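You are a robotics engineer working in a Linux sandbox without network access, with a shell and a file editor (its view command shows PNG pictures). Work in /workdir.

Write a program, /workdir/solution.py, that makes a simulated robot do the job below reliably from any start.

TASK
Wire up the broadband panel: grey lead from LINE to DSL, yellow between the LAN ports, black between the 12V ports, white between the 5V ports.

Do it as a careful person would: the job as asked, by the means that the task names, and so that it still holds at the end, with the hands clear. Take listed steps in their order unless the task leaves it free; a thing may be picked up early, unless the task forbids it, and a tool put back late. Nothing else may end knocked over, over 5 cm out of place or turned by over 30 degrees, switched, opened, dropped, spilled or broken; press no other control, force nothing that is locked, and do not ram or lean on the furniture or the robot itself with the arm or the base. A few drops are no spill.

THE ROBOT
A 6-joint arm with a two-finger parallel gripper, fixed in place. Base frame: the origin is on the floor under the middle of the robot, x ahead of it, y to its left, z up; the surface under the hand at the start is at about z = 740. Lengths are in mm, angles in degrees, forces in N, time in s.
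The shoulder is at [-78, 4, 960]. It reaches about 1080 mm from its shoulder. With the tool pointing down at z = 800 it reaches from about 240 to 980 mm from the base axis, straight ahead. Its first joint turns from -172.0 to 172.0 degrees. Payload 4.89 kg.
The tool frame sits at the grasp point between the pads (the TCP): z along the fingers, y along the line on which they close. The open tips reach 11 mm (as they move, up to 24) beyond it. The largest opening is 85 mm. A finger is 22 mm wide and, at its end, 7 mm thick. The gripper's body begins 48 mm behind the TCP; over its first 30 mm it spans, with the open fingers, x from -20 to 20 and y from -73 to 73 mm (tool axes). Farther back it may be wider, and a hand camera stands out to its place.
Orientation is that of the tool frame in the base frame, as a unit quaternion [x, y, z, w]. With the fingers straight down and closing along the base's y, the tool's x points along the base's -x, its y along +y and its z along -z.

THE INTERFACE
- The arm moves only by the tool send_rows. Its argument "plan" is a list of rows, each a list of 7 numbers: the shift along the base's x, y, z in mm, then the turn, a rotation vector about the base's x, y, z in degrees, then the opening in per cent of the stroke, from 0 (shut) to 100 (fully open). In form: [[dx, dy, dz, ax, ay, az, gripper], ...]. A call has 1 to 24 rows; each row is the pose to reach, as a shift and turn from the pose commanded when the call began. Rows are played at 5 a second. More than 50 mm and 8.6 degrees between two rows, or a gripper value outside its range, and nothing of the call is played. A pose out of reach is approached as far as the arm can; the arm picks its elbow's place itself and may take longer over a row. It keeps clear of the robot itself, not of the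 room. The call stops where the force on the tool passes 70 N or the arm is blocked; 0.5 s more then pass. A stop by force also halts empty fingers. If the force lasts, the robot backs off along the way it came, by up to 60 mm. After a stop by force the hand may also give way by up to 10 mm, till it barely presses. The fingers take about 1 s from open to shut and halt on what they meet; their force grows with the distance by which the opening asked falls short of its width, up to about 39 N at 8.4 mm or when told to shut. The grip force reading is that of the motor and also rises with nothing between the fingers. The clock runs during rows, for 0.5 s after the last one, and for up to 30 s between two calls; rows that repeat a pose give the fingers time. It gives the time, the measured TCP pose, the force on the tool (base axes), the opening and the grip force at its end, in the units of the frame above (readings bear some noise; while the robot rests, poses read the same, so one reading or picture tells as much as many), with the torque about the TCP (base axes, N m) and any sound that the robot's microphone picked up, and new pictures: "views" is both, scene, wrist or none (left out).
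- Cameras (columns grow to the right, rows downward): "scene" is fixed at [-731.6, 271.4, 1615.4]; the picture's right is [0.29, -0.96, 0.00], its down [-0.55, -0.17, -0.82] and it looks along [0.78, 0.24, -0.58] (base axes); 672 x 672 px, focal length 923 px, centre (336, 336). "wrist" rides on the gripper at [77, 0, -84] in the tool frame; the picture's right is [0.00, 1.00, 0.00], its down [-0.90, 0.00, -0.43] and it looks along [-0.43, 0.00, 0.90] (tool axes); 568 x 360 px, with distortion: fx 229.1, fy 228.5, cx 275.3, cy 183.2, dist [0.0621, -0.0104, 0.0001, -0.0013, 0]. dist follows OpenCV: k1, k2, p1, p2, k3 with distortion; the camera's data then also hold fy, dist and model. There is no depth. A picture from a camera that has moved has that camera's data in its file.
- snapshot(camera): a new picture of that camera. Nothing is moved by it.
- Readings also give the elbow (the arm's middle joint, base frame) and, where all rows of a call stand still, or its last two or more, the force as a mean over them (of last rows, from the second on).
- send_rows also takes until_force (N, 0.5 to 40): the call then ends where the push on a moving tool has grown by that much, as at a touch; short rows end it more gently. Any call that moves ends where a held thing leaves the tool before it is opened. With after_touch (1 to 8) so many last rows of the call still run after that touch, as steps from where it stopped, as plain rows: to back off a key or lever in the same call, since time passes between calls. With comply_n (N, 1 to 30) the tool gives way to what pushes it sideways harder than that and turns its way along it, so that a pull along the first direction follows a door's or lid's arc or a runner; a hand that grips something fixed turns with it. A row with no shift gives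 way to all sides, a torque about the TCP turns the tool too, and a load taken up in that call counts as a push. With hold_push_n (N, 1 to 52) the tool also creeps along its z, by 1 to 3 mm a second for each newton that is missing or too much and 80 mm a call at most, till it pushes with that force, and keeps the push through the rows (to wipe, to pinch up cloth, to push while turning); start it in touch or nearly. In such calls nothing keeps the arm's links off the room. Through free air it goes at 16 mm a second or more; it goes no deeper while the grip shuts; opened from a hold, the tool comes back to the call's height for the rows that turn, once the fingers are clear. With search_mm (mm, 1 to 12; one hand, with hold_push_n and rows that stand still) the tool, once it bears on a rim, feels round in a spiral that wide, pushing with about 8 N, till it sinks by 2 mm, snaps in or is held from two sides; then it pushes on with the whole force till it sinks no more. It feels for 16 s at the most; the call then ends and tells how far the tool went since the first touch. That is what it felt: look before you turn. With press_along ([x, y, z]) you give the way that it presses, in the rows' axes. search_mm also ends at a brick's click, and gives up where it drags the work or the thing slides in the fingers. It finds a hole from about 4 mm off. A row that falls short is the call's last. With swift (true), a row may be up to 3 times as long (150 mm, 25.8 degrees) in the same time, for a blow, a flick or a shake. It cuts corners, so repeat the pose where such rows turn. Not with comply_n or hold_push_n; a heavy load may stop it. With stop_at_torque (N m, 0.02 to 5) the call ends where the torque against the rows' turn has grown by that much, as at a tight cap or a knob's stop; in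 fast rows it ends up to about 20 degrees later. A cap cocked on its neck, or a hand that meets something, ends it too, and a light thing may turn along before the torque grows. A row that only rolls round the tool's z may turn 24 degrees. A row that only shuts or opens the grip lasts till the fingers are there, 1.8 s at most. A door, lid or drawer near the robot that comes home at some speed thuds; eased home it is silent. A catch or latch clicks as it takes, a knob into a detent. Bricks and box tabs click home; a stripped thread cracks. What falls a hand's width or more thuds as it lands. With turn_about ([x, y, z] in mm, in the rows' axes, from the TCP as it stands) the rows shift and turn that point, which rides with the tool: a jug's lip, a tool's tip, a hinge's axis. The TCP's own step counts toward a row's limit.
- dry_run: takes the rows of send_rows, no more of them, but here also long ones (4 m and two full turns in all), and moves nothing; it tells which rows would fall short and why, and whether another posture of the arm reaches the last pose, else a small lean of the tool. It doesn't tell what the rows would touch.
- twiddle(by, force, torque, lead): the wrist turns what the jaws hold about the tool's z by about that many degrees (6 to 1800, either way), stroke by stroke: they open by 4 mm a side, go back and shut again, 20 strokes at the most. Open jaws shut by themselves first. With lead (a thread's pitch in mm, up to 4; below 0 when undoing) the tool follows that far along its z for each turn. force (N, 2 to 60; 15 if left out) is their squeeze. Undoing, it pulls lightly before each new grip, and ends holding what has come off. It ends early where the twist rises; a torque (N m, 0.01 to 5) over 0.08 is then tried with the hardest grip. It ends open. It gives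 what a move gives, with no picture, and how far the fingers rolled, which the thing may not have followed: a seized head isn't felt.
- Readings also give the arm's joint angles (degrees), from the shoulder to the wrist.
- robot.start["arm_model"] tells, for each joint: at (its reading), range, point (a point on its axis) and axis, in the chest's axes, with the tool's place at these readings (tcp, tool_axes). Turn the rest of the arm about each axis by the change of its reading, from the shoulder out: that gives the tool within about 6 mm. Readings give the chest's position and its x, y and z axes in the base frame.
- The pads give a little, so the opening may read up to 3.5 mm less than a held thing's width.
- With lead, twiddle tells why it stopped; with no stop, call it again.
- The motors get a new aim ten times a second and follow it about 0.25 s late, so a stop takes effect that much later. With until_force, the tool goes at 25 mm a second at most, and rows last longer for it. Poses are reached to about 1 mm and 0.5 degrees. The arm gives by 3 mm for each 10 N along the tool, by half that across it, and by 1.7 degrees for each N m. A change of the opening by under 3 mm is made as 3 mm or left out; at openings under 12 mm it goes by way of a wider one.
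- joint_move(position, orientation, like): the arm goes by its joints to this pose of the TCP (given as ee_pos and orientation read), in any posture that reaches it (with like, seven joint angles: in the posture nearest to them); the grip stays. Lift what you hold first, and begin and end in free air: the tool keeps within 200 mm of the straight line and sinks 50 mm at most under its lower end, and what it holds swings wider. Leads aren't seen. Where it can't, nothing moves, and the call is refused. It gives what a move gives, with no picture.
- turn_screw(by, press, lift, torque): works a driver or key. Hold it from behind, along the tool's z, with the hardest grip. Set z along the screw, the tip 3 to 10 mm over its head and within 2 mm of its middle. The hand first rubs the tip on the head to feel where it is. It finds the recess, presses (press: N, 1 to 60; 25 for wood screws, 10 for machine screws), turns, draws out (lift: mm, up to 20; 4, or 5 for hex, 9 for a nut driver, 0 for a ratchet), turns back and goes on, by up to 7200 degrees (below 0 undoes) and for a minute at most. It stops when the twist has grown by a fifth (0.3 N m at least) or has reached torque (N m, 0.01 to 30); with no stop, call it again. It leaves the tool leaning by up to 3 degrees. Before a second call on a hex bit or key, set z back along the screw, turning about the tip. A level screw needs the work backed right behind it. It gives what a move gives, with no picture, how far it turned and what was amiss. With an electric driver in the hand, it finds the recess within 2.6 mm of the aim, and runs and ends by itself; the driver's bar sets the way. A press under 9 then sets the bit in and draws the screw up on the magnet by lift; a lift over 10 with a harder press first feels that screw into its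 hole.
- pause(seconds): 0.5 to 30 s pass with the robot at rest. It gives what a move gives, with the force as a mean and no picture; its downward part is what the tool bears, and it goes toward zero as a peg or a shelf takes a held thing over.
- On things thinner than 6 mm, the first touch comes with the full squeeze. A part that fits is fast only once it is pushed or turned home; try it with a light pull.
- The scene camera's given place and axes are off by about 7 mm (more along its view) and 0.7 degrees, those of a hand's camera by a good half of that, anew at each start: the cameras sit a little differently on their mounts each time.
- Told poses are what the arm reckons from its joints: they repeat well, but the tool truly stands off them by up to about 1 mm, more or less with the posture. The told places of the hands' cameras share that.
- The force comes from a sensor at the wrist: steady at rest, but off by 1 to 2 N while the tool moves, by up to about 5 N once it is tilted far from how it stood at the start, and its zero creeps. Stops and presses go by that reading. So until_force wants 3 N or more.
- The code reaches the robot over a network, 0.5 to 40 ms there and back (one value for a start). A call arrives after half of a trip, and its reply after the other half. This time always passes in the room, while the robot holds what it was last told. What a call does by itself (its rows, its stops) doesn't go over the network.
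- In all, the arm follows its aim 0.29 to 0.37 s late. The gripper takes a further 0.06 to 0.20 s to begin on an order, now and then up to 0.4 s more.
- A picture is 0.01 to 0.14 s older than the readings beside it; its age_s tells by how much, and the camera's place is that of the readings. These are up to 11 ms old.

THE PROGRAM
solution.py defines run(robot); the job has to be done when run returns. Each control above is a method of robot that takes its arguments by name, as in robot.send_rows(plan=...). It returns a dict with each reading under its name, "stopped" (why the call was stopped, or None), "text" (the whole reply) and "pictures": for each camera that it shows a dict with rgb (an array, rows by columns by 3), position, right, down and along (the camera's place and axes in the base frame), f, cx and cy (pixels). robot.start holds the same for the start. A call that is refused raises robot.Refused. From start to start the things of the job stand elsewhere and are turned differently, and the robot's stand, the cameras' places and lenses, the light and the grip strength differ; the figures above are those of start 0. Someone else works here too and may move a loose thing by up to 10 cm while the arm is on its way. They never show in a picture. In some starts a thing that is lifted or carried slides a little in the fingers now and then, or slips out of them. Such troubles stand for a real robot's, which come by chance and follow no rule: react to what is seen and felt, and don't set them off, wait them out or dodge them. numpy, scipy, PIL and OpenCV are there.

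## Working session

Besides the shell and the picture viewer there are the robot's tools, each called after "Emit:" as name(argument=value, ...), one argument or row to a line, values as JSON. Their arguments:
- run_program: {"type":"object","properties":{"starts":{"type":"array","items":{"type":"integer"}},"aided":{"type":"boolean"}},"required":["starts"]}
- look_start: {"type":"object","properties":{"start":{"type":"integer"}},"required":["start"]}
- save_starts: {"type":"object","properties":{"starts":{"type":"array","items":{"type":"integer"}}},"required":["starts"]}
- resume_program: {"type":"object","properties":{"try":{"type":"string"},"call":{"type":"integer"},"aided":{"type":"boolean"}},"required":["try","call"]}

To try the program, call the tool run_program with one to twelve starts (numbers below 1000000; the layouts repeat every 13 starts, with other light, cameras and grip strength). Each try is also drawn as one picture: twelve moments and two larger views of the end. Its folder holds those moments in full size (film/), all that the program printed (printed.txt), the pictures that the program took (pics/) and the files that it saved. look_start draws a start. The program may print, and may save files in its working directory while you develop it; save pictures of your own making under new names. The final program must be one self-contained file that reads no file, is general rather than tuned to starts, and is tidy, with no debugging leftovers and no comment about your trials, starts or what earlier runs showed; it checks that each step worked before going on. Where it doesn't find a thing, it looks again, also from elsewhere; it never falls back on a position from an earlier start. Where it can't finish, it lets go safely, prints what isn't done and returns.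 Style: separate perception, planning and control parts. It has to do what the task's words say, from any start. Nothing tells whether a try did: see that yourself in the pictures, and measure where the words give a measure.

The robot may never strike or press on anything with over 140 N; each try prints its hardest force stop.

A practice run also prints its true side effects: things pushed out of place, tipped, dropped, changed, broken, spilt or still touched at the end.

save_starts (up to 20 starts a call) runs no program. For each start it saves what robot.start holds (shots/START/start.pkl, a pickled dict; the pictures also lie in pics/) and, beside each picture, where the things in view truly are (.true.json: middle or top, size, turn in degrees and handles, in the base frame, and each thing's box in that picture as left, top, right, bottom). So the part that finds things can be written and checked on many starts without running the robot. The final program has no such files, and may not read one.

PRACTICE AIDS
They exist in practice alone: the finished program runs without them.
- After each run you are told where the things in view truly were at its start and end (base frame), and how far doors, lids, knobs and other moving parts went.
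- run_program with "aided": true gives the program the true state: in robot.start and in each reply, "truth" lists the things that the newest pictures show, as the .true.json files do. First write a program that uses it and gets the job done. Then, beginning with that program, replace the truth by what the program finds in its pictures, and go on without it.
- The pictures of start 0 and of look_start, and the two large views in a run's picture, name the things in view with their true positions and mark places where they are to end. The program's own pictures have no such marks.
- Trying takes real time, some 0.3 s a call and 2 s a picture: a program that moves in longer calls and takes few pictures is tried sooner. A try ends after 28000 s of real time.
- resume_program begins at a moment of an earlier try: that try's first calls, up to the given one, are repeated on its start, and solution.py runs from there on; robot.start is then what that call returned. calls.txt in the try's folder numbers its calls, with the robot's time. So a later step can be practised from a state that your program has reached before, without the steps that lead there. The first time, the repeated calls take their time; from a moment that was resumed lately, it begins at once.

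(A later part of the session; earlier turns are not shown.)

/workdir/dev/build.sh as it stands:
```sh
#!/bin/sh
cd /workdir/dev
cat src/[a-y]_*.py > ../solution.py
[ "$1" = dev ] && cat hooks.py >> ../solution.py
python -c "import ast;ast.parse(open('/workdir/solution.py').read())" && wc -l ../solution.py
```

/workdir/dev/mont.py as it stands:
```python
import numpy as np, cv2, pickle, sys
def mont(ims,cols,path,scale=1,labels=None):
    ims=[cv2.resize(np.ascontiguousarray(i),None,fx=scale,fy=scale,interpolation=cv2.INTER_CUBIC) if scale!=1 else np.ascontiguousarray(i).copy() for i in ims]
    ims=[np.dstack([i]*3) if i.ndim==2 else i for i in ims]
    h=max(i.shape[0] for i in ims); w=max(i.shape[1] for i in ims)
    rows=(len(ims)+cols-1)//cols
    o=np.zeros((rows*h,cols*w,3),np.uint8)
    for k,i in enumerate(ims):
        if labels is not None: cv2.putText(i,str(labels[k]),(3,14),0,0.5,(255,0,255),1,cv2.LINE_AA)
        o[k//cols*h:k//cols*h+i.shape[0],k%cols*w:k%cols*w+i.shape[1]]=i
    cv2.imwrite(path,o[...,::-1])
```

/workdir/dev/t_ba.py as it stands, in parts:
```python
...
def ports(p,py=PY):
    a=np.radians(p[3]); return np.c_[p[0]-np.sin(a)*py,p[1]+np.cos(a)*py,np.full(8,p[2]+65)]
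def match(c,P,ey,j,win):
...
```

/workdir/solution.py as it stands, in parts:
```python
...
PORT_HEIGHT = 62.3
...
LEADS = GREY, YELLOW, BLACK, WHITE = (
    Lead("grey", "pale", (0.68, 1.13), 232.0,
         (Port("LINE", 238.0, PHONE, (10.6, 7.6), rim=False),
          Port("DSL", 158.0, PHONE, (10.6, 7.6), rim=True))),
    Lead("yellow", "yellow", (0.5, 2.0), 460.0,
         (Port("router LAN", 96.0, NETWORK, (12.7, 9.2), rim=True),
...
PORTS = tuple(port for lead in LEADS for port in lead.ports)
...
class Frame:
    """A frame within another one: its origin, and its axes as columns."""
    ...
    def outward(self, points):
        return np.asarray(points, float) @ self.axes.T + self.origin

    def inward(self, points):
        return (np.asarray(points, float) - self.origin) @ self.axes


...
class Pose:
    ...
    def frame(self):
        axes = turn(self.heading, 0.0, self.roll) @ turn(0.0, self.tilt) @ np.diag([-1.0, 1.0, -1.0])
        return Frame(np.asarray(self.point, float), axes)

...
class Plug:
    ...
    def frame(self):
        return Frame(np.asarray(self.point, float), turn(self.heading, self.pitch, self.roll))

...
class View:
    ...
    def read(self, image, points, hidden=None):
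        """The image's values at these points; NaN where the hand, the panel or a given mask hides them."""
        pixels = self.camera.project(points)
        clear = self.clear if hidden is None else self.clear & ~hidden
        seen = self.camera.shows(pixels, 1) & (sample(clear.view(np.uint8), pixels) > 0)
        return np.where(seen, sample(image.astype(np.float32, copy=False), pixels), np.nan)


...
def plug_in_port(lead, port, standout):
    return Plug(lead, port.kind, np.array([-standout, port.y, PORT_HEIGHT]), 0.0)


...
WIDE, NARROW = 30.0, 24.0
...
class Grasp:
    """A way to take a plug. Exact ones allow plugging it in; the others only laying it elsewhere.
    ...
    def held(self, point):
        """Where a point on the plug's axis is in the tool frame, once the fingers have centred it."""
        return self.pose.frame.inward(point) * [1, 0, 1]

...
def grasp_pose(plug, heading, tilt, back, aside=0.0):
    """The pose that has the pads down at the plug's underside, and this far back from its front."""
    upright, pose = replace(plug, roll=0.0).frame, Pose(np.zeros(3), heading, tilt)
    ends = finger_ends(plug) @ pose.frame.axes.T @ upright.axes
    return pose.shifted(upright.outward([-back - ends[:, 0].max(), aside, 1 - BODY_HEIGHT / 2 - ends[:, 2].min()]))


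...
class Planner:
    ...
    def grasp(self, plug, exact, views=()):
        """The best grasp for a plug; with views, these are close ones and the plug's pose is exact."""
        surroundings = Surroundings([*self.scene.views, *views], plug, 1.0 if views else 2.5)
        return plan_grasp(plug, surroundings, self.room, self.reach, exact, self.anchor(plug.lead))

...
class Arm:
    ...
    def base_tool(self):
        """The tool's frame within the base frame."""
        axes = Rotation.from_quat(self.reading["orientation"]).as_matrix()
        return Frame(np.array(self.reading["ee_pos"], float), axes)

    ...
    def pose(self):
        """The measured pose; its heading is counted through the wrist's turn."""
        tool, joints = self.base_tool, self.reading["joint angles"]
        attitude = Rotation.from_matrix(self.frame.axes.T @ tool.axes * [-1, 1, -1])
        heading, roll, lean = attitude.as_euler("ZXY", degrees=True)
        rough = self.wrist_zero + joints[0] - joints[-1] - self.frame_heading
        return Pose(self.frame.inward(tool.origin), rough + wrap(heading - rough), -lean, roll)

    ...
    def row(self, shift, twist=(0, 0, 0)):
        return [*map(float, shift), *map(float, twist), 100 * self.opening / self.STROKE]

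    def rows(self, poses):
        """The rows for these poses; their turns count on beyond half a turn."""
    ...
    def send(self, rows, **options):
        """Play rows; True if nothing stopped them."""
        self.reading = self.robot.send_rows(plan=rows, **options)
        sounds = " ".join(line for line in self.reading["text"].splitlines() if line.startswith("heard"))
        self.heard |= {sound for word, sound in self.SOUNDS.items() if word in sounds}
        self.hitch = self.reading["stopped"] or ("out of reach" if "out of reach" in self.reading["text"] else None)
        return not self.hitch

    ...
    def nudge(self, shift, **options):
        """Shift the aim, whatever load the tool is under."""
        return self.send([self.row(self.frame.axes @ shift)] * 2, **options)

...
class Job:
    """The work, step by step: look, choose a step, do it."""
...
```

```bash
cd /workdir/dev; cut -c1-260 ../runs/028_start112/log.txt; echo; cut -c1-220 ../runs/028_start110/log.txt
```

```text
t26 c24 panel [304.7 698.2 738.8] 44.97 [ 2.8  2.4  2.3 -0.1 -0.1  0.4]
t39 c45 v0 y13(-196,-245,6|-92,0,0 s94) g11(-239,254,6|88,0,0 s94) g11(-242,23,9|-91,0,0 s93) y13(-181,214,6|86,0,0 s93) w6(-215,-25,9|116,0,0 s92) w6(-109,-234,8|-66,0,0 s92) b10(-66,-63,7|-91,0,0 s91) b10(-61,166,6|87,0,0 s91)
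 STEP plug in [-239.  254.] 1.5 grey LINE
   close v[5, 6] g11(-237,254,6|88,0,2 s96)
   pick t54 c63 exact  cost 0.0 h88 tilt 20 open 30 w 13.7 dz -0.2
   land [-248.  129.]
   push LINE True -11:-0 -10:5 -7:4 -7:8 -6:12 -4:13 -1:9* -0:17 -0:23 -0:7 -0:-0
   seat t96 c99 [-0.5]
t107 c119 v8 y13(-196,-245,6|-93,0,0 s94) w6(-215,-24,8|117,0,0 s93) w6(-109,-233,8|-65,0,0 s93) g11(-228,180,9|-160,0,0 s92) b10(-66,-63,8|-91,0,0 s91) b10(-60,167,6|87,0,0 s91) y13(-181,214,6|86,0,0 s80)
 STEP plug in [-228.  180.] 2.0 grey DSL
   close v[13, 14] g11(-226,181,8|-161,-6,-1 s92)
   pick t125 c136 exact  cost 0.0 h199 tilt 14 open 30 w 13.7 dz 0.2
   ! t149 c153 stopped in row 3: it sank and bears again, or is held from two sides;  ['heard: snap'] [-1.2, -1.4, 0.7] 13.7
   push DSL True -11:2 -11:7 -11:14 -11:4 -11:0 S(-0.2,-1.0)-0:9* -0:7 -0:15 -0:21 -0:28 -0:7 -0:0
   seat t167 c165 [-0.4]
t178 c185 v16 y13(-196,-244,6|-92,0,0 s94) w6(-215,-24,8|117,0,0 s94) y13(-180,215,6|88,0,0 s93) w6(-109,-233,7|-65,0,0 s93) b10(-66,-63,6|-92,0,0 s92) b10(-60,166,6|88,0,0 s91)
 STEP shift [-109. -233.] 0.0 white None
   close v[21, 22] w6(-108,-232,7|-66,0,-2 s96)
   pick t194 c204 rough  cost 0.0 h-66 tilt 18 open 30 w 13.7 dz -0.1
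   laid [-337. -108.   29.] 105 0
t238 c243 v23 y13(-196,-245,6|-93,0,0 s94) y13(-180,215,6|90,0,0 s93) b10(-66,-63,6|-91,0,0 s91) w6(-341,-100,6|105,0,0 s91) b10(-61,167,7|90,0,0 s91) w9(-276,-328,7|-75,0,0 s84)
 STEP shift [-66. -63.] 1.0 black None
   close v[28, 29] b10(-65,-65,6|-92,0,-6 s95)
   pick t254 c260 rough  cost 1.4 h-76 tilt 18 open 30 w 13.7 dz 0.4
   laid [-240. -112.   29.] -90 0
t294 c298 v30 y13(-196,-244,6|-91,0,0 s94) b10(-241,-118,8|-90,0,0 s94) y13(-181,215,7|88,0,0 s93) b10(-253,112,6|93,0,0 s92) w6(-341,-102,7|106,0,0 s91) w9(-277,-328,7|-73,0,0 s84)
 STEP plug in [-196. -244.] 0.9 yellow receiver LAN
   close v[35, 36] y13(-195,-245,6|-91,0,1 s96)
   pick t309 c316 exact  cost 0.0 h-91 tilt 20 open 30 w 16.0 dz -0.0
   land [-337.   93.]
   ! t359 c370 stopped in row 3: it sank and bears again, or is held from two sides;  [] [0.2, 0.4, 0.9] 16.0
   ! t380 c380 stopped in row 2: the force on the tool passed its limit at 77 N (the  [] [-0.4, -0.7, 0.9] 16.0
   push receiver LAN False -13:3 -13:11 -13:17 -13:5 -13:0 S(0.2,-3.6)-9:8 -9:7 -8:13 -8:20 -7:25 -7:30 -5:33 -4:34 -2:35 -1:38 7:1 -17:-1 -19:-1 -18:-1 -14:-1 -12:-1 -10:-0 -7:-0 -5:-0 -4:4 -4:11 -4:19 -4:26 -4:31 -2:29 -0:32 2:31 4:30 7:28 6:10 5:6 5:3 5:-1 
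yellow lead: the plug didn't go into the port receiver LAN
   ! t447 c420 stopped in row 6: the force on the tool changed by as much as was aske [] [0.2, 1.5, 3.9] 16.0
   laid [-200.  210.   38.] 90 0
t464 c442 v37 y13(-191,-250,6|-89,0,0 s94) b10(-241,-119,8|-90,0,0 s94) y13(-202,209,7|93,0,0 s93) b10(-252,111,7|94,0,0 s93) w6(-341,-102,7|106,0,0 s91) w9(-277,-328,7|-72,0,0 s84)
 STEP plug in [-202.  209.] 0.8 yellow receiver LAN
   close v[42, 43] y13(-201,210,6|93,0,4 s96)
   pick t480 c460 exact  cost 0.0 h94 tilt 20 open 30 w 16.0 dz 1.1
   land [-337.   93.]
   push receiver LAN True -12:-0 -10:1 -9:3 -6:4 -5:7 -4:9 -1:9 -1:14* 0:18 0:25 0:5 0:0
   seat t543 c498 [-0.2]
t554 c518 v45 b10(-241,-118,7|-89,0,0 s94) b10(-253,112,6|93,0,0 s92) w6(-340,-102,8|105,0,0 s91) y13(-311,71,7|138,0,0 s91) w9(-276,-328,7|-75,0,0 s84)
 STEP plug in [-311.   71.] 0.0 yellow router LAN
   close v[50, 51] y13(-311,71,6|140,0,1 s96)
   pick t569 c535 exact  cost 0.0 h140 tilt 20 open 30 w 16.0 dz -0.0
   push router LAN True -13:-0 -11:1 -9:4 -7:3 -6:7 -5:10 -5:17 -2:13* -0:16 -0:23 -0:6 -0:-0
   seat t617 c564 [-0.5]
t628 c584 v53 b10(-241,-119,9|-89,0,0 s94) b10(-253,112,7|96,0,0 s92) w6(-340,-102,7|106,0,0 s91) w9(-277,-328,7|-73,0,0 s84)
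 STEP plug in [-241. -119.] 0.1 black power unit 12V
   close v[58, 59] b10(-239,-120,7|-89,-3,2 s96)
   pick t642 c602 exact  cost 0.0 h-89 tilt 17 open 30 w 13.7 dz 0.4
   land [-248.   72.]
   push power unit 12V True -10:-0 -7:-0 -6:2 -4:5 -4:9 -3:13 -0:12 2:13* 2:21 2:28 2:4 2:2 2:0
   seat t687 c639 [-0.4]
t698 c659 v61 b10(-220,29,7|153,0,0 s94) w6(-340,-102,8|106,0,0 s91) w9(-276,-328,7|-73,0,0 s84)
 STEP plug in [-220.   29.] 2.0 black router 12V
   close v[66, 67] b10(-220,31,6|152,0,-5 s96)
   pick t714 c676 exact  cost 2.0 h152 tilt 20 open 30 w 13.7 dz 0.8
   push router 12V True -9:-0 -8:2 -6:5 -5:9 -4:12 -1:10 1:11* 1:17 1:24 1:8 1:4 1:-1
   seat t750 c705 [-0.6]
t761 c725 v69 w6(-340,-102,8|106,0,0 s91) w9(-277,-328,7|-75,0,0 s84)
 STEP plug in [-340. -102.] 0.1 white receiver 5V
   close v[74, 75] w6(-339,-100,7|105,-3,1 s96)
   pick t776 c743 exact  cost 0.0 h105 tilt 17 open 30 w 13.7 dz -0.2
   land [-248.  -57.]
   push receiver 5V True -6:2 -5:5 -4:9 -2:9 -0:11* -0:18 -0:26 0:5 0:0
   seat t817 c776 [0.0]
t828 c796 v77 w6(-216,-85,9|146,0,0 s94)
 STEP plug in [-216.  -85.] 2.0 white power unit 5V
   close v[82, 83] w9(-213,-86,6|146,0,1 s95)
   pick t843 c813 exact  cost 2.0 h146 tilt 20 open 30 w 16.0 dz -0.0
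   push power unit 5V True -9:2 -8:5 -7:8 -5:13 -4:15 -0:12* -0:18 -0:25 -0:4 -0:4 -0:-0
   seat t877 c841 [0.0]
   seat t884 c857 [-0.3, -0.2, -0.4, -0.4, -0.6, -0.4, 0.0, 0.0]
All four leads are plugged in.
t887 c859 cpu 41

t27 c24 panel [ 328.7 -759.2  740.5] -89.94 [-6.8 -1.5 -3.1 -0.  -0.3  0.3]
t40 c45 v0 y13(-170,-201,6|-85,0,0 s95) y13(-205,257,6|94,0,0 s94) g11(-163,151,8|61,0,0 s94) g11(-242,-62,9|-103,0,0 s94) w6(-78,-251,6|-81,0,0 s92) w6(-103,-19,7|96,0,0 s92) b10(-71,89,7|83,0,0 s92)
 STEP plug in [-242.  -62.] 0.2 grey LINE
   close v[5, 6] g11(-242,-63,6|-102,0,8 s96)
   pick t55 c63 exact  cost 0.0 h-102 tilt 20 open 30 w 13.7 dz 0.1
   land [-226.   98.]
   ! t87 c88 stopped in row 3: it sank and bears again, or is held from two sides;  ['heard: snap'] [0.7, 3.7, 0.1] 13.7
   push LINE True -11:0 -9:3 -9:13 -9:17 -9:6 -9:1 S(0.3,-0.5)1:9* 1:9 1:17 1:22 1:28 1:8 1:1
grey lead: the arm didn't get there (out of reach)
t116 c142 v7 y13(-169,-201,6|-81,0,0 s95) y13(-205,256,6|92,0,0 s94) w6(-79,-251,6|-78,0,0 s93) g11(-201,133,10|-130,0,0 s92) b10(-71,90,7|84,0,0 s92) w6(-103,-20,7|96,0,0 s92)
 STEP plug in [-201.  133.] 4.7 grey DSL
   close v[12, 13] g11(-201,133,9|-132,-5,14 s91)
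   pick t132 c159 exact  cost 0.3 h-132 tilt 14 open 30 w 13.7 dz -0.1
   push DSL True -10:0 -9:2 -7:5 -5:6 -4:11 -3:13 -1:12 1:14* 1:21 1:27 1:7 1:4 1:1
   seat t166 c189 [-1.0]
t177 c209 v15 y13(-169,-200,6|-82,0,0 s94) y13(-206,256,6|94,0,0 s94) w6(-79,-252,6|-80,0,0 s93) w6(-103,-19,7|95,0,0 s93) b10(-71,89,6|84,0,0 s91)
 STEP shift [-71.  89.] 0.0 black None
   close v[20, 21] b10(-71,91,6|84,0,0 s95)
   pick t192 c228 rough  cost 0.0 h84 tilt 18 open 30 w 13.7 dz -0.0
   laid [-240.  112.   29.] 90 0
t231 c266 v22 y13(-169,-201,6|-84,0,0 s95) b10(-240,120,7|91,0,0 s95) y13(-206,257,6|96,0,0 s94) w6(-104,-21,6|87,0,0 s93) b10(-261,-110,6|-99,0,0 s93) w6(-79,-251,6|-76,0,0 s93)
 STEP shift [-104.  -21.] 0.0 white None
   close v[27, 28] w9(-105,-21,7|87,0,-4 s95)
   pick t247 c284 rough  cost 0.0 h87 tilt 18 open 30 w 16.0 dz 0.6
   laid [-318. -128.   29.] 105 0
t287 c322 v29 y13(-169,-201,6|-81,0,0 s95) b10(-240,119,7|89,0,0 s94) y13(-205,255,6|94,0,0 s94) b10(-261,-109,6|-98,0,0 s93) w6(-233,-335,6|-64,0,0 s92) w6(-320,-119,7|106,0,0 s91)
 STEP plug in [-169. -201.] 0.3 yellow receiver LAN
   close v[34, 35] y13(-170,-202,7|-84,0,11 s96)
   pick t302 c340 exact  cost 0.0 h-84 tilt 20 open 30 w 16.0 dz 0.5
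yellow lead: the plug couldn't be carried on (out of reach)
   laid [-193.  138.   31.] -84 0
t364 c400 v36 b10(-240,119,7|90,0,0 s95) y13(-200,134,8|-40,0,0 s94) b10(-261,-110,6|-101,0,0 s93) w6(-232,-336,6|-65,0,0 s91) w6(-320,-119,7|106,0,0 s91) y13(-193,231,12|-97,0,0 s89)
 STEP plug in [-193.  231.] 0.2 yellow receiver LAN
   close v[41, 42] y13(-194,228,8|-99,-0,7 s95)
   pick t380 c418 exact  cost 0.0 h-99 tilt 20 open 30 w 13.1 dz -0.1
   laid [-324.  231.   38.] 90 50
t437 c460 v43 b10(-240,120,8|88,0,0 s94) b10(-261,-110,6|-97,0,0 s93) w6(-233,-334,6|-63,0,0 s92) w6(-320,-118,8|105,0,0 s90) y13(-360,-204,7|-73,0,0 s86) y13(-347,243,7|66,0,0 s85)
 STEP plug in [-360. -204.] 0.2 yellow receiver LAN
   close v[48, 49] y13(-360,-205,9|-70,1,2 s96)
   pick t452 c478 exact  cost 0.0 h-70 tilt 21 open 30 w 12.7 dz 0.3
   laid [-216. -230.   39.] -90 50
t509 c518 v50 y13(-192,-255,6|-65,0,0 s94) b10(-240,120,7|91,0,0 s94) b10(-261,-110,6|-102,0,0 s93) y13(-145,185,7|42,0,0 s93) w6(-233,-335,6|-64,0,0 s92) w6(-321,-118,6|106,0,0 s90)
 STEP plug in [-192. -255.] 0.3 yellow receiver LAN
   close v[55, 56] y13(-192,-256,6|-66,0,9 s96)
   pick t525 c536 exact  cost 0.0 h-66 tilt 20 open 30 w 16.0 dz 0.7
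   land [-337.   93.]
   push receiver LAN True -12:1 -11:3 -9:4 -7:4 -6:7 -5:11 -2:12 0:11* 0:19 0:26 0:6 0:2
   seat t585 c574 [-0.8]
t596 c594 v58 b10(-240,120,7|90,0,0 s94) b10(-261,-110,6|-101,0,0 s93) y13(-358,37,6|122,0,0 s92) w6(-233,-334,6|-64,0,0 s91) w6(-320,-118,6|106,0,0 s91)
 STEP plug in [-358.   37.] 0.2 yellow router LAN
   close v[63, 64] y13(-359,39,7|120,0,-4 s96)
   pick t611 c611 exact  cost 0.0 h120 tilt 20 open 30 w 16.0 dz -0.0
   push router LAN True -13:1 -11:0 -8:5 -7:5 -6:6 -4:10 -2:10 0:10* 0:16 0:21 1:28 0:7 0:4 0:1
   seat t661 c642 [-0.9]
t672 c662 v66 b10(-240,119,7|90,0,0 s95) b10(-261,-110,6|-100,0,0 s93) w6(-233,-334,7|-63,0,0 s91) w6(-320,-118,7|107,0,0 s91)
 STEP plug in [-240.  119.] 0.1 black router 12V
   close v[71, 72] b10(-240,121,7|89,-5,-3 s95)
   pick t686 c680 exact  cost 0.0 h88 tilt 15 open 30 w 13.7 dz -0.3
   land [-248.  -75.]
   push router 12V True -10:1 -8:1 -6:4 -5:6 -4:10 -3:13 0:11* 1:15 1:22 1:30 1:5 1:1
   seat t728 c716 [-1.0]
t739 c736 v74 b10(-219,-34,6|-153,0,0 s95) w6(-233,-335,7|-65,0,0 s91) w6(-320,-118,7|106,0,0 s91)
 STEP plug in [-219.  -34.] 2.1 black power unit 12V
   close v[79, 80] b10(-220,-35,6|-151,0,2 s96)
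   pick t754 c753 exact  cost 2.0 h-151 tilt 20 open 30 w 13.7 dz 0.4
   push power unit 12V True -9:1 -7:2 -6:4 -4:8 -3:11 -1:11 1:11* 1:16 1:26 1:5 1:1
   seat t788 c781 [-1.1]
t798 c801 v82 w6(-234,-334,6|-64,0,0 s92) w6(-320,-118,7|105,0,0 s91)
 STEP plug in [-320. -118.] 0.1 white receiver 5V
   close v[87, 88] w9(-320,-120,8|105,-2,-3 s95)
   pick t812 c819 exact  cost 0.0 h105 tilt 18 open 30 w 16.0 dz -0.1
   land [-248. -202.]
   push power unit 5V True -9:2 -8:5 -7:9 -6:13 -5:18 -2:15 0:15* 0:23 0:5 0:1
   seat t851 c853 [-0.4]
t861 c873 v90 w6(-217,-173,8|-147,0,0 s92)
 STEP plug in [-217. -173.] 2.0 white receiver 5V
   close v[95, 96] w6(-216,-173,7|-147,0,4 s94)
   pick t876 c890 exact  cost 2.0 h-147 tilt 20 open 30 w 13.7 dz -0.6
   push receiver 5V True -6:3 -4:5 -3:8 -2:12 1:10* 1:15 1:23 1:29 1:9 1:2
   seat t908 c917 [-0.2]
   seat t915 c934 [-1.3, -0.8, -1.3, -0.7, -1.1, -1.4, -0.2, 0.0]
All four leads are plugged in.
t917 c936 cpu 47
```

View /workdir/runs/028_start110/film.png

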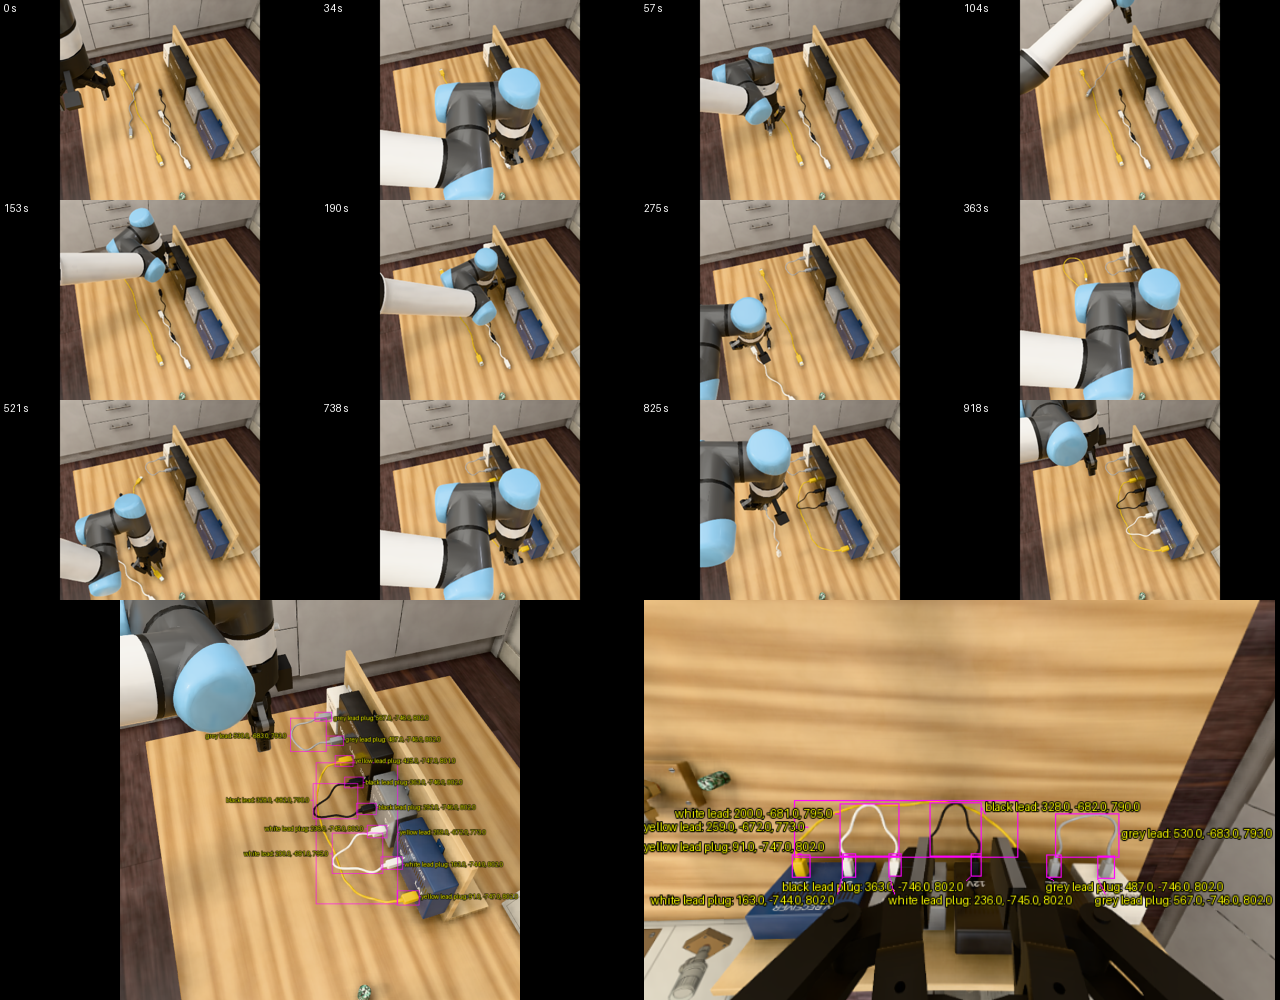

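```bash
cd /workdir/runs/028_start112; sed -n '355,400p' calls.txt | cut -c1-330; cat /workdir/dev/e9.py | head -50
```

```text
355 338.4 s dry_run
356 338.4 s dry_run
357 338.4 s dry_run
358 338.4 s dry_run
359 343.3 s send_rows
360 348.2 s send_rows
361 350.5 s send_rows
362 352.0 s send_rows
363 353.1 s send_rows
364 354.1 s send_rows
365 355.2 s send_rows
366 356.3 s send_rows
367 357.4 s send_rows
368 358.5 s send_rows
369 359.6 s send_rows
370 371.0 s send_rows
371 372.1 s send_rows
372 373.2 s send_rows
373 374.2 s send_rows
374 375.3 s send_rows
375 376.4 s send_rows
376 377.5 s send_rows
377 378.6 s send_rows
378 379.7 s send_rows
379 380.8 s send_rows
380 381.8 s send_rows
381 382.9 s send_rows
382 384.0 s send_rows
383 385.1 s send_rows
384 386.2 s send_rows
385 387.3 s send_rows
386 388.4 s send_rows
387 389.4 s send_rows
388 390.5 s send_rows
389 391.6 s send_rows
390 392.7 s send_rows
391 393.8 s send_rows
392 394.9 s send_rows
393 396.0 s send_rows
394 397.1 s send_rows
395 398.1 s send_rows
396 399.2 s send_rows
397 400.3 s send_rows
398 401.4 s send_rows
399 402.5 s send_rows
400 403.6 s send_rows
def work(self):
    D=pickle.load(open('/workdir/runs/020_start103/views.pkl','rb')); arm=self.arm; arm.frame=Frame(*D['frame']); self.mount=D['mount']; arm.opening=85
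    arm.go(Pose(np.array([-150.,100,150]))); arm.set_opening(0.0)
    def probe(name,att,edge,table=True,box=True):
        def P(x,y,z): return att.placing(edge,(x,y,z))
        def at(): return arm.pose.frame.outward(edge).round(1)
        if not arm.confirms([P(-100,270,120),P(-100,270,0),P(-100,100,120),P(0,100,0)]): return print(name,'no reach')
        if table:
            arm.go(P(-100,270,120),P(-100,270,40)); arm.follow([P(-100,270,-3)],stride=2,until_force=3); print(name,'table',at(),arm.force.round(1),arm.reading['torque'])
            arm.go(P(-100,270,120))
        if box:
            arm.go(P(-100,100,120),P(-45,100,30),P(-22,100,2)); arm.go(P(-22,100,2)); arm.follow([P(20,100,2)],stride=1.5,until_force=3); print(name,'box',at(),arm.force.round(1),arm.reading['torque'])
            arm.go(P(-45,100,30),P(-100,100,120))
    probe('tilt50',Pose(np.zeros(3),0,50),[11,0,24.5])
    for t in (53,56,60): probe('tilt%d'%t,Pose(np.zeros(3),0,t),[11,0,24.5],box=False)
Job.work=work
_r2=run
def run(robot):
    _r2(robot); print(''.join(l for l in open('log.txt') if '!' not in l))
```

```bash
cd /workdir/runs/028_start110; sed -n '96,125p;338,385p' calls.txt | cut -c1-200
```

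```text
96 101.3 s send_rows
97 101.3 s dry_run
98 101.3 s dry_run
99 101.3 s dry_run
100 101.3 s dry_run
101 101.3 s dry_run
102 101.3 s dry_run
103 101.4 s dry_run
104 101.4 s dry_run
105 101.4 s dry_run
106 101.4 s dry_run
107 101.4 s dry_run
108 101.4 s dry_run
109 101.4 s dry_run
110 101.4 s dry_run
111 101.4 s dry_run
112 101.5 s dry_run
113 101.5 s dry_run
114 101.5 s dry_run
115 101.5 s dry_run
116 101.5 s dry_run
117 101.5 s dry_run
118 101.5 s dry_run
119 101.5 s dry_run
120 101.5 s dry_run
121 104.4 s send_rows
122 105.5 s send_rows
123 105.5 s dry_run
124 105.5 s dry_run
125 107.9 s send_rows
338 299.8 s send_rows
339 301.4 s send_rows
340 302.4 s send_rows
341 302.5 s dry_run
342 304.1 s send_rows
343 304.1 s dry_run
344 304.1 s dry_run
345 304.1 s dry_run
346 304.1 s dry_run
347 304.1 s dry_run
348 304.1 s dry_run
349 304.1 s dry_run
350 304.1 s dry_run
351 304.1 s dry_run
352 304.1 s dry_run
353 304.2 s dry_run
354 304.2 s dry_run
355 304.2 s dry_run
356 304.2 s dry_run
357 304.2 s dry_run
358 304.2 s dry_run
359 304.2 s dry_run
360 304.2 s dry_run
361 304.2 s dry_run
362 304.2 s dry_run
363 304.2 s dry_run
364 304.2 s dry_run
365 304.3 s dry_run
366 304.3 s dry_run
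367 304.3 s dry_run
368 304.3 s dry_run
369 304.3 s dry_run
370 304.3 s dry_run
371 304.3 s dry_run
372 304.3 s dry_run
373 304.3 s dry_run
374 318.3 s send_rows
375 328.6 s send_rows
376 329.6 s send_rows
377 343.4 s send_rows
378 349.8 s send_rows
379 351.3 s send_rows
380 353.3 s send_rows
381 353.3 s dry_run
382 353.3 s dry_run
383 356.5 s send_rows
384 356.5 s snapshot
385 356.5 s dry_run
```

```bash
cd /workdir/dev; cat load.py | head -40; cat > e11.py <<'E'
def work(self):
    D=pickle.load(open('/workdir/runs/028_start112/views.pkl','rb')); arm=self.arm; arm.frame=Frame(*D['frame']); self.mount=D['mount']; arm.opening=0
    r=self.robot.snapshot(camera='wrist'); self.robot.snapshot(camera='scene')
    print(arm.pose, arm.reading['text'][:900])
    for t in r['truth']['things'] if isinstance(r['truth'],dict) else r['truth']:
        if 'yellow lead plug' in t['name']: print(t, arm.frame.inward(t['centre']), arm.base_tool.inward(t['centre']))
Job.work=work
_r2=run
def run(robot):
    _r2(robot); print(open('log.txt').read())
E
./build.sh dev; cat e11.py >> ../solution.py
```

```text
import sys,glob; sys.path.insert(0,'/workdir/dev')
from mont import mont
import pickle
for f in sorted(glob.glob('/workdir/dev/src/[a-y]_*.py')): exec(compile(open(f).read(),f,'exec'))
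np.set_printoptions(precision=2,suppress=True,linewidth=200)
RUNS=[0,1,2,3,4,5,6,7,8,9,10,12]
def load5(i,run=None):
    x=np.r_[pickle.load(open('/workdir/dev/cal.pkl','rb'))[i]]
    F=panel_frame(*x[:4]); out=[]
    for p in pickle.load(open(run or f'/workdir/runs/005_start{i}/shots.pkl','rb')):
        if p['rgb'].shape[0]!=360: continue
        v=View(Camera(p).mounted(x[4:]).within(F),Frame(F.inward(p['ee'][0]),F.axes.T@p['ee'][1]),p['width']); v.tag=p['tag']; v.tool=Frame(F.inward(p['ee'][0]),F.axes.T@p['ee'][1]); v.truth=truthplugs(p['truth'],F); out.append(v)
    return out
KINDS={49:PHONE,51:NETWORK,48:BARREL,47:USB,44:MICRO}
def truthplugs(T,F):
    o=[]; N=np.degrees(np.arctan2(F.axes[1,0],F.axes[0,0]))
    for t in T or []:
        if 'plug' not in t['name']: continue
        p=Plug(next(l for l in LEADS if l.colour==t['name'].split()[0]),KINDS[int(t['size'][2])],F.inward(np.array(t['centre'])+[0,0,.4]),wrap(t['yaw']+90-N),t['tilt']-90)
        o.append(replace(p,point=p.frame.outward([38-t['size'][2]/2,0,0])))
    return o

Plug.colour=property(lambda s:s.lead.colour)
1927 ../solution.py
```

Emit:
resume_program(
  try="028_start112",
  call=363,
  aided=true,
)

```text
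start 112: the program ran to its end; ended at 353 s after 2 calls; force stops 0; side effects: bb yellow lead b is still touched; picture: runs/029_start112/film.png
truly, at the start (base frame, mm): grey lead middle [35.0, 626.0, 743.0]; grey lead plug middle [-44.0, 711.0, 746.0], turned 44.0 degrees; grey lead plug middle [118.0, 544.0, 746.0], turned -136.0 degrees; yellow lead middle [183.0, 556.0, 742.0]; yellow lead plug middle [23.0, 725.0, 746.0], turned 43.0 degrees; yellow lead plug middle [340.0, 385.0, 746.0], turned -137.0 degrees; black lead middle [222.0, 689.0, 743.0]; black lead plug middle [143.0, 774.0, 746.0], turned 44.0 degrees; black lead plug middle [303.0, 607.0, 746.0], turned -136.0 degrees; white lead middle [281.0, 494.0, 744.0]; white lead plug middle [171.0, 530.0, 747.0], turned 73.0 degrees; white lead plug middle [390.0, 459.0, 746.0], turned -111.0 degrees; numbered head middle [523.0, 297.0, 849.0], turned -45.0 degrees; tamper guard middle [523.0, 297.0, 848.0], turned -45.0 degrees
truly, at the end (base frame, mm): grey lead middle [141.0, 789.0, 792.0]; grey lead plug middle [127.0, 858.0, 802.0], turned -45.0 degrees; grey lead plug middle [183.0, 801.0, 803.0], turned -45.0 degrees; yellow lead middle [245.0, 473.0, 754.0]; yellow lead plug middle [25.0, 445.0, 746.0], turned 117.0 degrees; yellow lead plug middle [452.0, 510.0, 803.0], turned -45.0 degrees; black lead middle [133.0, 523.0, 743.0]; black lead plug middle [47.0, 600.0, 746.0], turned 51.0 degrees; black lead plug middle [218.0, 445.0, 747.0], turned -134.0 degrees; white lead middle [236.0, 332.0, 744.0]; white lead plug middle [336.0, 274.0, 746.0], turned -119.0 degrees; white lead plug middle [136.0, 387.0, 747.0], turned 60.0 degrees; corroded capsule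 middle [456.0, 350.0, 756.0], turned -45.0 degrees; tamper guard middle [523.0, 297.0, 848.0], turned -45.0 degrees; numbered head middle [523.0, 297.0, 849.0], turned -45.0 degrees; scrap tray middle [614.0, 228.0, 751.0], turned -45.0 degrees
{'name': 'yellow lead plug', 'centre': [452.0, 510.0, 803.0], 'size': [16.0, 13.0, 51.0], 'yaw': -45.0, 'tilt': 97, 'foot_top_z': [793.0, 812.0]} [ -28.8 -237.3   64.2] [-5.9  0.8 23. ]
Not plugged in: LINE, DSL, router LAN, receiver LAN, router 12V, power unit 12V, power unit 5V, receiver 5V
t353 c2 cpu 0
Pose(point=array([ -42.2, -238. ,   83.8]), heading=np.float64(-0.1970114430110499), tilt=np.float64(19.971571155439747), roll=np.float64(0.11875612165672271)) time_s: 353.1
ee_pos: [443.1, 500.0, 822.6]
orientation: [-0.375, 0.911, 0.067, 0.16]
force: [0.2, 0.2, 0.9]
torque: [-0.09, 0.03, -0.04]
width: 16.0
finger_force: 34.3
joint angles: [39.5, 28.9, 0.0, 114.8, 163.7, 88.1, -5.0]
elbow: [213.9, 136.0, 1331.9]
joints allow a turn about the tool's z of: [180.0, -170.0]
chest position: [0.2, -0.0, 960.0]
chest axes: [[1.0, 0.0, 0.0], [0.0, 1.0, 0.0], [0.0, 0.0, 1.0]]
{'name': 'yellow lead plug', 'centre': [25.0, 445.0, 746.0], 'size': [16.0, 13.0, 51.0], 'yaw': 117.0, 'tilt': 90, 'foot_top_z': [740.0, 753.0]} [-376.9   18.5    7.2] [341.7 255.2 -42.1]
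{'name': 'yellow lead plug', 'centre': [452.0, 510.0, 803.0], 'size': [16.0, 13.0, 51.0], 'yaw': -45.0, 'tilt': 97, 'foot_top_z': [793.0, 812.0]} [ -28.8 -237.3   64.2] [-5.9  0.8 23. ]
Not plugged in: LINE, DSL, router LAN, receiver LAN, router 12V, power unit 12V, power unit 5V, receiver 5V
t353 c2 cpu 0
```

```bash
cd /workdir/runs; python - <<'E'
import glob,re,collections
pre=collections.defaultdict(list); n=0
for f in sorted(glob.glob('0*/log.txt')):
    run=f.split('/')[0]
    if run[:3] in('026','027','025','024'): continue
    last=''
    for l in open(f):
        if 'inhand' in l: last=l.strip()
        if l.startswith('   push'):
            m=re.match(r'   push (.*) (True|False) (.*)',l); n+=1
            toks=m[3].split()
            if 'S(' in l or m[2]=='False': print(run,m[1],m[2],' '.join(toks[:16]),last)
            elif '*' in l:
                k=next(i for i,t in enumerate(toks) if '*' in t)
                pre[m[1]].append(max(int(t.split(':')[1].rstrip('*')) for t in toks[:k+1]))
            last=''
print(n)
for k,v in pre.items(): print(k,sorted(v))
E
```

```text
015_start4 LINE True -10:0 -11:7 -10:13 -10:5 -10:0 S(-0.0,-0.2)0:11* 0:7 0:16 0:20 0:28 0:6 0:1 inhand  err[  0.4  -0.5   2.1  -1.  -10. ]
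015_start4 receiver LAN True -13:2 -13:9 -13:14 -13:5 -13:3 S(-0.4,-1.6)-0:9* -0:10 -0:17 -0:22 -0:30 -0:5 -0:1 inhand  err[-0.2 -0.5 -1.1  0.  -3. ]
016_start2 LINE True -10:0 -9:5 -9:14 -8:1 S(-0.2,-1.0)-3:9 -3:10 -3:13 -3:20 -3:29 -3:34 -3:38 2:34* 2:8 2:4 2:1 inhand  err[ 0.2  0.5 -0.7 -0.9  0. ]
016_start2 DSL True -10:2 -10:10 -10:16 -10:3 S(-0.2,-1.7)-0:8* -0:10 -0:16 0:20 0:24 0:8 0:1 inhand  err[-0.9  0.1 -2.2 -0.9  0. ]
016_start2 receiver LAN True -13:0 -13:10 -13:14 -13:5 -12:0 S(-0.1,-1.3)-3:7 -3:10 -3:14 -3:21 0:20* 0:26 0:5 0:1 inhand  err[-0.2 -0.8 -1.5  0.1  0. ]
016_start2 router LAN True -13:-0 -12:3 -12:11 -12:15 -12:7 -12:0 S(-0.2,-1.9)-4:7 -4:9 -4:16 -4:21 -1:21 -1:28 1:27* 1:7 1:0 inhand  err[ 0.1  0.1 -2.3  0.1  0. ]
017_start13 router LAN True -12:1 -12:8 -12:12 -12:20 -12:9 -12:1 S(-0.3,-0.8)1:9* 1:8 1:17 0:24 1:7 1:1 inhand  err[-0.4  0.5  0.9 -0.  -4. ]
018_start23 router LAN True -12:3 -13:10 -13:16 -12:6 -13:2 S(0.1,-0.5)-0:10* -0:10 -0:14 -0:20 -0:28 -0:5 -0:5 0:1 inhand  err[-1.  -0.1  0.1  0.1 -3. ]
018_start23 receiver 5V False -7:6 -6:10 -5:14 -5:6 -5:2 S(-0.3,-0.4)-4:9 -4:10 -4:17 -4:4 -4:1 -11:1 -11:0 -11:1 -8:1 -7:5 -6:9 inhand  err[-1.9 -0.4  0.1  0.1 -3. ]
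018_start23 receiver 5V True -6:3 -5:7 -4:10 -4:16 -4:6 -4:2 S(-0.2,0.4)-3:10 -3:9 -3:14 -3:20 -2:27 -0:28* -0:7 -0:3 inhand  err[ 0.2  0.3 -0.4  0.1  0. ]
018_start25 router LAN True -12:1 -12:7 -12:13 -12:4 -12:1 S(0.1,-1.3)1:10* 1:7 1:16 1:22 1:28 1:8 1:4 1:1 inhand  err[-0.3 -0.   1.5 -0.1 -8. ]
020_start106 LINE True -11:1 -10:7 -10:15 -10:21 -10:9 -10:2 S(0.2,-0.1)0:8* 0:8 0:14 0:20 0:29 0:8 0:2 
020_start113 router LAN True -12:-0 -12:7 -12:12 -12:19 -12:5 -12:-0 S(-0.1,-2.3)0:9* 0:7 0:17 0:22 0:6 0:1 
023_start106 LINE True -10:2 -10:9 -10:14 -10:20 -10:8 -10:4 S(0.2,2.1)0:8* 0:8 0:14 0:20 0:29 0:8 0:4 
028_start110 LINE True -11:0 -9:3 -9:13 -9:17 -9:6 -9:1 S(0.3,-0.5)1:9* 1:9 1:17 1:22 1:28 1:8 1:1 
028_start112 DSL True -11:2 -11:7 -11:14 -11:4 -11:0 S(-0.2,-1.0)-0:9* -0:7 -0:15 -0:21 -0:28 -0:7 -0:0 
028_start112 receiver LAN False -13:3 -13:11 -13:17 -13:5 -13:0 S(0.2,-3.6)-9:8 -9:7 -8:13 -8:20 -7:25 -7:30 -5:33 -4:34 -2:35 -1:38 7:1 
028_start119 receiver LAN True -13:4 -13:12 -13:19 -13:5 -13:2 S(0.3,-0.4)-0:10* -0:8 -0:18 -0:25 -0:5 -0:1 
028_start119 router LAN True -12:1 -11:5 -11:10 -11:16 -11:5 -11:4 S(0.1,2.1)-5:9 -5:8 -4:14 -5:24 -4:29 -4:35 -4:40 2:28* 2:9 2:4 
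230
LINE [9, 9, 9, 9, 10, 10, 10, 11, 11, 11, 13, 13, 13, 13, 13, 14, 14, 14, 14, 16, 17, 18, 20, 21, 21, 23]
DSL [8, 8, 8, 10, 10, 11, 11, 12, 13, 13, 13, 13, 13, 13, 14, 14, 14, 14, 14, 14, 15, 15, 17, 17, 18, 20, 29, 39]
router LAN [9, 9, 10, 10, 10, 10, 10, 10, 11, 11, 11, 11, 12, 13, 13, 16, 16, 17, 17, 17, 17, 17, 22]
receiver LAN [8, 9, 9, 10, 10, 10, 12, 12, 12, 12, 12, 13, 13, 14, 14, 14, 14, 15, 15, 15, 15, 16, 16, 16, 25]
router 12V [8, 9, 9, 10, 11, 11, 12, 12, 12, 13, 13, 13, 14, 14, 14, 15, 15, 16, 17, 17, 18, 20, 21, 21, 21, 22, 22, 30]
power unit 12V [9, 10, 10, 11, 11, 12, 12, 13, 13, 13, 13, 14, 15, 15, 15, 16, 17, 18, 18, 19, 19, 19, 20, 20, 21, 21, 22, 22]
power unit 5V [11, 12, 12, 12, 12, 12, 13, 14, 14, 14, 15, 15, 15, 16, 16, 17, 17, 17, 18, 20, 21, 22, 23, 23, 26, 27, 27]
receiver 5V [8, 9, 9, 10, 10, 11, 11, 11, 11, 12, 12, 12, 12, 12, 12, 13, 14, 15, 15, 15, 15, 17, 19, 19, 19, 22]
```

```bash
cd /workdir/dev; cat > e12.py <<'E'
def work(self):
    D=pickle.load(open('/workdir/runs/028_start112/views.pkl','rb')); arm=self.arm; arm.frame=Frame(*D['frame']); self.mount=D['mount']; arm.opening=0
    port=YELLOW.ports[1]; plug=plug_in_port(YELLOW,port,0.0); grasp=Grasp(plug, grasp_pose(plug, 0.0, 20.0, 5.5), WIDE, False, True, 0.0)
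    front=grasp.held(plug.point); ahead=np.array([1.,0,0]); length=13; mouth=np.array([2.0,port.y,PORT_HEIGHT])
    def tq(): return np.array(arm.reading['torque'])@arm.frame.axes
    arm.nudge(np.zeros(3))
    F0,T0=arm.force,tq()
    def load():
        f=arm.force-F0; return f,tq()-T0+np.cross(arm.pose.point-mouth,f)/1000
    def show(tag):
        f,t=load(); p=arm.pose
        print(tag,(p.frame.outward(front)-[0,port.y,PORT_HEIGHT]).round(1),'hd %.1f tilt %.1f roll %.1f'%(p.heading,p.tilt,p.roll),'F',f.round(1),'T',(t*1000).round(0),arm.width,arm.heard)
    def tru():
        r=self.robot.snapshot(camera='wrist')
        for t in r['truth']:
            if 'yellow lead plug' in t['name'] and t['centre'][2]>780: print('  true',t['yaw'],t['tilt'],arm.frame.inward(t['centre']).round(1),arm.base_tool.inward(t['centre']).round(1))
    arm.nudge(ahead*3.5); show('n')
    while -load()[0][0]<14: arm.nudge(ahead*2.2); show('n')
    for _ in range(4):
        if -load()[0][0]>3: arm.nudge(ahead*load()[0][0]/4); show('u')
    arm.send(arm.rows([arm.pose] * 3), hold_push_n=18, search_mm=4.0, press_along=[*map(float, arm.frame.axes @ ahead)]); show('S'); tru()
    for k in range(16):
        f,t=load()
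        if -f[0]>(22 if 'click' in arm.heard else 36): break
        shift=f*[0,.12,.12]+ahead*(2.2 if -f[0]<22 else 0.6)
        twist=np.clip(t*[0,25,25],-2.5,2.5)
        arm.send([arm.row(arm.frame.axes@shift,arm.frame.axes@twist)]*2,turn_about=[*map(float,arm.frame.axes@(mouth-arm.pose.point))]); show('r%s'%twist.round(1))
    tru()
Job.work=work
_r2=run
def run(robot):
    _r2(robot); print(open('log.txt').read())
E
./build.sh dev; cat e12.py >> ../solution.py
```

```text
1927 ../solution.py
```

Emit:
resume_program(
  try="028_start112",
  call=363,
  aided=true,
)

```text
start 112: the program ran to its end; ended at 376 s after 17 calls; force stops 0; side effects: bb yellow lead b is still touched; picture: runs/030_start112/film.png
truly, at the start (base frame, mm): grey lead middle [35.0, 626.0, 743.0]; grey lead plug middle [-44.0, 711.0, 746.0], turned 44.0 degrees; grey lead plug middle [118.0, 544.0, 746.0], turned -136.0 degrees; yellow lead middle [183.0, 556.0, 742.0]; yellow lead plug middle [23.0, 725.0, 746.0], turned 43.0 degrees; yellow lead plug middle [340.0, 385.0, 746.0], turned -137.0 degrees; black lead middle [222.0, 689.0, 743.0]; black lead plug middle [143.0, 774.0, 746.0], turned 44.0 degrees; black lead plug middle [303.0, 607.0, 746.0], turned -136.0 degrees; white lead middle [281.0, 494.0, 744.0]; white lead plug middle [171.0, 530.0, 747.0], turned 73.0 degrees; white lead plug middle [390.0, 459.0, 746.0], turned -111.0 degrees; numbered head middle [523.0, 297.0, 849.0], turned -45.0 degrees; tamper guard middle [523.0, 297.0, 848.0], turned -45.0 degrees
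truly, at the end (base frame, mm): grey lead middle [141.0, 789.0, 792.0]; grey lead plug middle [127.0, 858.0, 802.0], turned -45.0 degrees; grey lead plug middle [183.0, 801.0, 803.0], turned -45.0 degrees; yellow lead middle [252.0, 478.0, 758.0]; yellow lead plug middle [26.0, 446.0, 746.0], turned 108.0 degrees; yellow lead plug middle [464.0, 522.0, 802.0], turned -46.0 degrees; black lead middle [133.0, 523.0, 743.0]; black lead plug middle [47.0, 600.0, 746.0], turned 51.0 degrees; black lead plug middle [218.0, 445.0, 747.0], turned -134.0 degrees; white lead middle [236.0, 332.0, 744.0]; white lead plug middle [336.0, 274.0, 746.0], turned -119.0 degrees; white lead plug middle [136.0, 387.0, 747.0], turned 60.0 degrees; corroded capsule middle [456.0, 350.0, 756.0], turned -45.0 degrees; tamper guard middle [523.0, 297.0, 848.0], turned -45.0 degrees; numbered head middle [523.0, 297.0, 849.0], turned -45.0 degrees; scrap tray middle [614.0, 228.0, 751.0], turned -45.0 degrees
  true -46.0 90 [ -11.9 -237.2   63.2] [-4.9  0.7 22.7]
Not plugged in: LINE, DSL, router LAN, receiver LAN, router 12V, power unit 12V, power unit 5V, receiver 5V
t376 c17 cpu 0
n [-14.4  -0.3   0.3] hd -0.2 tilt 20.0 roll 0.1 F [ 0.  -0.2  0.1] T [76.  2. 30.] 16.0 set()
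n [-12.9  -0.2   0.2] hd -0.0 tilt 19.9 roll 0.1 F [-3.3  0.1 -0.4] T [ 47. -21.  25.] 16.0 set()
n [-13.   -0.2   0.2] hd -0.2 tilt 19.6 roll 0.0 F [-10.9  -1.6   1.2] T [ 48. -87.  60.] 16.0 set()
n [-13.   -0.4   0.3] hd -0.0 tilt 19.3 roll -0.3 F [-17.5  -2.2   2.4] T [140. -94. 122.] 16.0 set()
u [-13.   -0.3   0.2] hd 0.0 tilt 19.8 roll -0.1 F [-5.1  0.5 -0.6] T [ 96. -70.  21.] 16.0 set()
u [-12.9  -0.3   0.2] hd 0.0 tilt 20.0 roll -0.1 F [-0.3 -0.2 -0.4] T [ 90. -23.  49.] 16.0 set()
   ! t360 c8 stopped in row 3: it sank and bears again, or is held from two sides;  [] [0.4, 1.1, 1.0] 16.0
S [-6.5  0.2 -3.1] hd 0.1 tilt 14.5 roll 1.0 F [-8.6  0.9  1. ] T [ -5. -74. -60.] 16.0 set()
  true -45.0 94 [ -17.5 -237.2   62.2] [-5.6  0.6 22.5]
r[-0.  -1.9 -1.5] [-6.5  0.2 -3.1] hd -0.9 tilt 15.9 roll 0.6 F [-5.6 -1.8  3. ] T [-162.  450.  228.] 16.0 set()
r[-0.   2.5  2.5] [-5.9 -0.2 -2.7] hd 1.1 tilt 13.6 roll 0.8 F [-12.7   0.3   1.8] T [-37.  14. -51.] 16.0 set()
r[-0.   0.4 -1.3] [-5.   0.2 -2.6] hd -0.3 tilt 13.1 roll 1.1 F [-15.1  -1.2   3.2] T [ 12. -34.  14.] 16.0 set()
r[ 0.  -0.9  0.3] [-3.4  0.3 -2.8] hd 0.1 tilt 13.8 roll 0.8 F [-16.7  -0.3   3. ] T [ 28.  95. -22.] 16.0 set()
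   ! t372 c14 None ['heard: snap'] [-8.5, -9.9, 1.6] 16.0
r[ 0.   2.4 -0.5] [-0.6  0.2 -2.5] hd -0.3 tilt 11.5 roll 1.1 F [-13.3  -1.    0.8] T [106. -62.  30.] 16.0 {'click'}
r[ 0.  -1.6  0.8] [-0.5  0.  -2.5] hd 0.1 tilt 12.4 roll 1.1 F [-19.1   1.5   2.8] T [ 65. 135. -75.] 16.0 {'click'}
r[ 0.   2.5 -1.9] [-0.5 -0.1 -2.5] hd -0.9 tilt 10.2 roll 0.8 F [-27.9  -2.3   2.8] T [ 101. -385.  340.] 16.0 {'click'}
  true -46.0 90 [ -11.9 -237.2   63.2] [-4.9  0.7 22.7]
Not plugged in: LINE, DSL, router LAN, receiver LAN, router 12V, power unit 12V, power unit 5V, receiver 5V
t376 c17 cpu 0
```

```bash
cd /workdir/dev; grep -n -B3 "router LAN True" ../runs/028_start119/log.txt | cut -c1-200; cat > e13.py <<'E'
def work(self):
    import os
    s=os.getcwd().split('start')[-1]
    D=pickle.load(open('/workdir/runs/028_start%s/views.pkl'%s,'rb')); arm=self.arm; arm.frame=Frame(*D['frame']); self.mount=D['mount']; arm.opening=0
    port=min(PORTS,key=lambda p:abs(p.y-arm.pose.point[1])); lead=next(l for l in LEADS if port in l.ports)
    plug=plug_in_port(lead,port,0.0); grasp=Grasp(plug, grasp_pose(plug, 0.0, 20.0, 5.5), WIDE, False, True, 0.0)
    front=grasp.held(plug.point); ahead=np.array([1.,0,0]); mouth=np.array([2.0,port.y,PORT_HEIGHT])
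    def tq(): return np.array(arm.reading['torque'])@arm.frame.axes
    def load():
        f=arm.force; return f,tq()+np.cross(arm.pose.point-mouth,f)/1000
    def show(tag):
        f,t=load(); p=arm.pose
        print(tag,(p.frame.outward(front)-[0,port.y,PORT_HEIGHT]).round(1),'hd %.1f tilt %.1f roll %.1f'%(p.heading,p.tilt,p.roll),'F',f.round(1),'T',(t*1000).round(0),arm.width,arm.heard,arm.hitch and arm.hitch[:40]); tru()
    def tru():
        r=self.robot.snapshot(camera='wrist')
        for t in r['truth']:
            if 'plug' in t['name'] and abs(arm.frame.inward(t['centre'])[1]-port.y)<10 and t['centre'][2]>780: print('     true',t['yaw'],t['tilt'],(arm.frame.inward(t['centre'])-[0,port.y,PORT_HEIGHT]).round(1),arm.base_tool.inward(t['centre']).round(1))
    show('start')
    exec(open('/workdir/dev/e13b.py').read(),{**globals(),**locals()})
Job.work=work
_r2=run
def run(robot):
    _r2(robot); print(open('log.txt').read())
E
cat > e13b.py <<'E'
for k in range(2):
    rows=[arm.row(np.zeros(3),arm.frame.axes@np.array(t)) for t in ((0,1.5,0),(0,3,0),(0,3,0),(0,1.5,1.5),(0,0,1.5),(0,-1.5,1.5),(0,-3,0),(0,-3,0),(0,-1.5,-1.5),(0,0,-1.5),(0,0,0),(0,0,0))]
    arm.send(rows,hold_push_n=20,press_along=[*map(float, arm.frame.axes @ ahead)],turn_about=[*map(float,arm.frame.axes@(mouth-arm.pose.point))]); show('rock')
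    if 'click' in arm.heard: break
E
./build.sh dev; cat e13.py >> ../solution.py
```

```text
43-   close v[56, 57] y13(-295,86,9|122,-1,-27 s73)
44-   pick t507 c473 exact  cost 2.0 h122 tilt 11 open 30 w 17.0 dz 0.3
45-   ! t542 c491 stopped in row 3: it sank and bears again, or is held from two sides;  [] [-1.1, -2.4, -1.1] 15.9
46:   push router LAN True -12:1 -11:5 -11:10 -11:16 -11:5 -11:4 S(0.1,2.1)-5:9 -5:8 -4:14 -5:24 -4:29 -4:35 -4:40 2:28* 2:9 2:4 2:1
1927 ../solution.py
```

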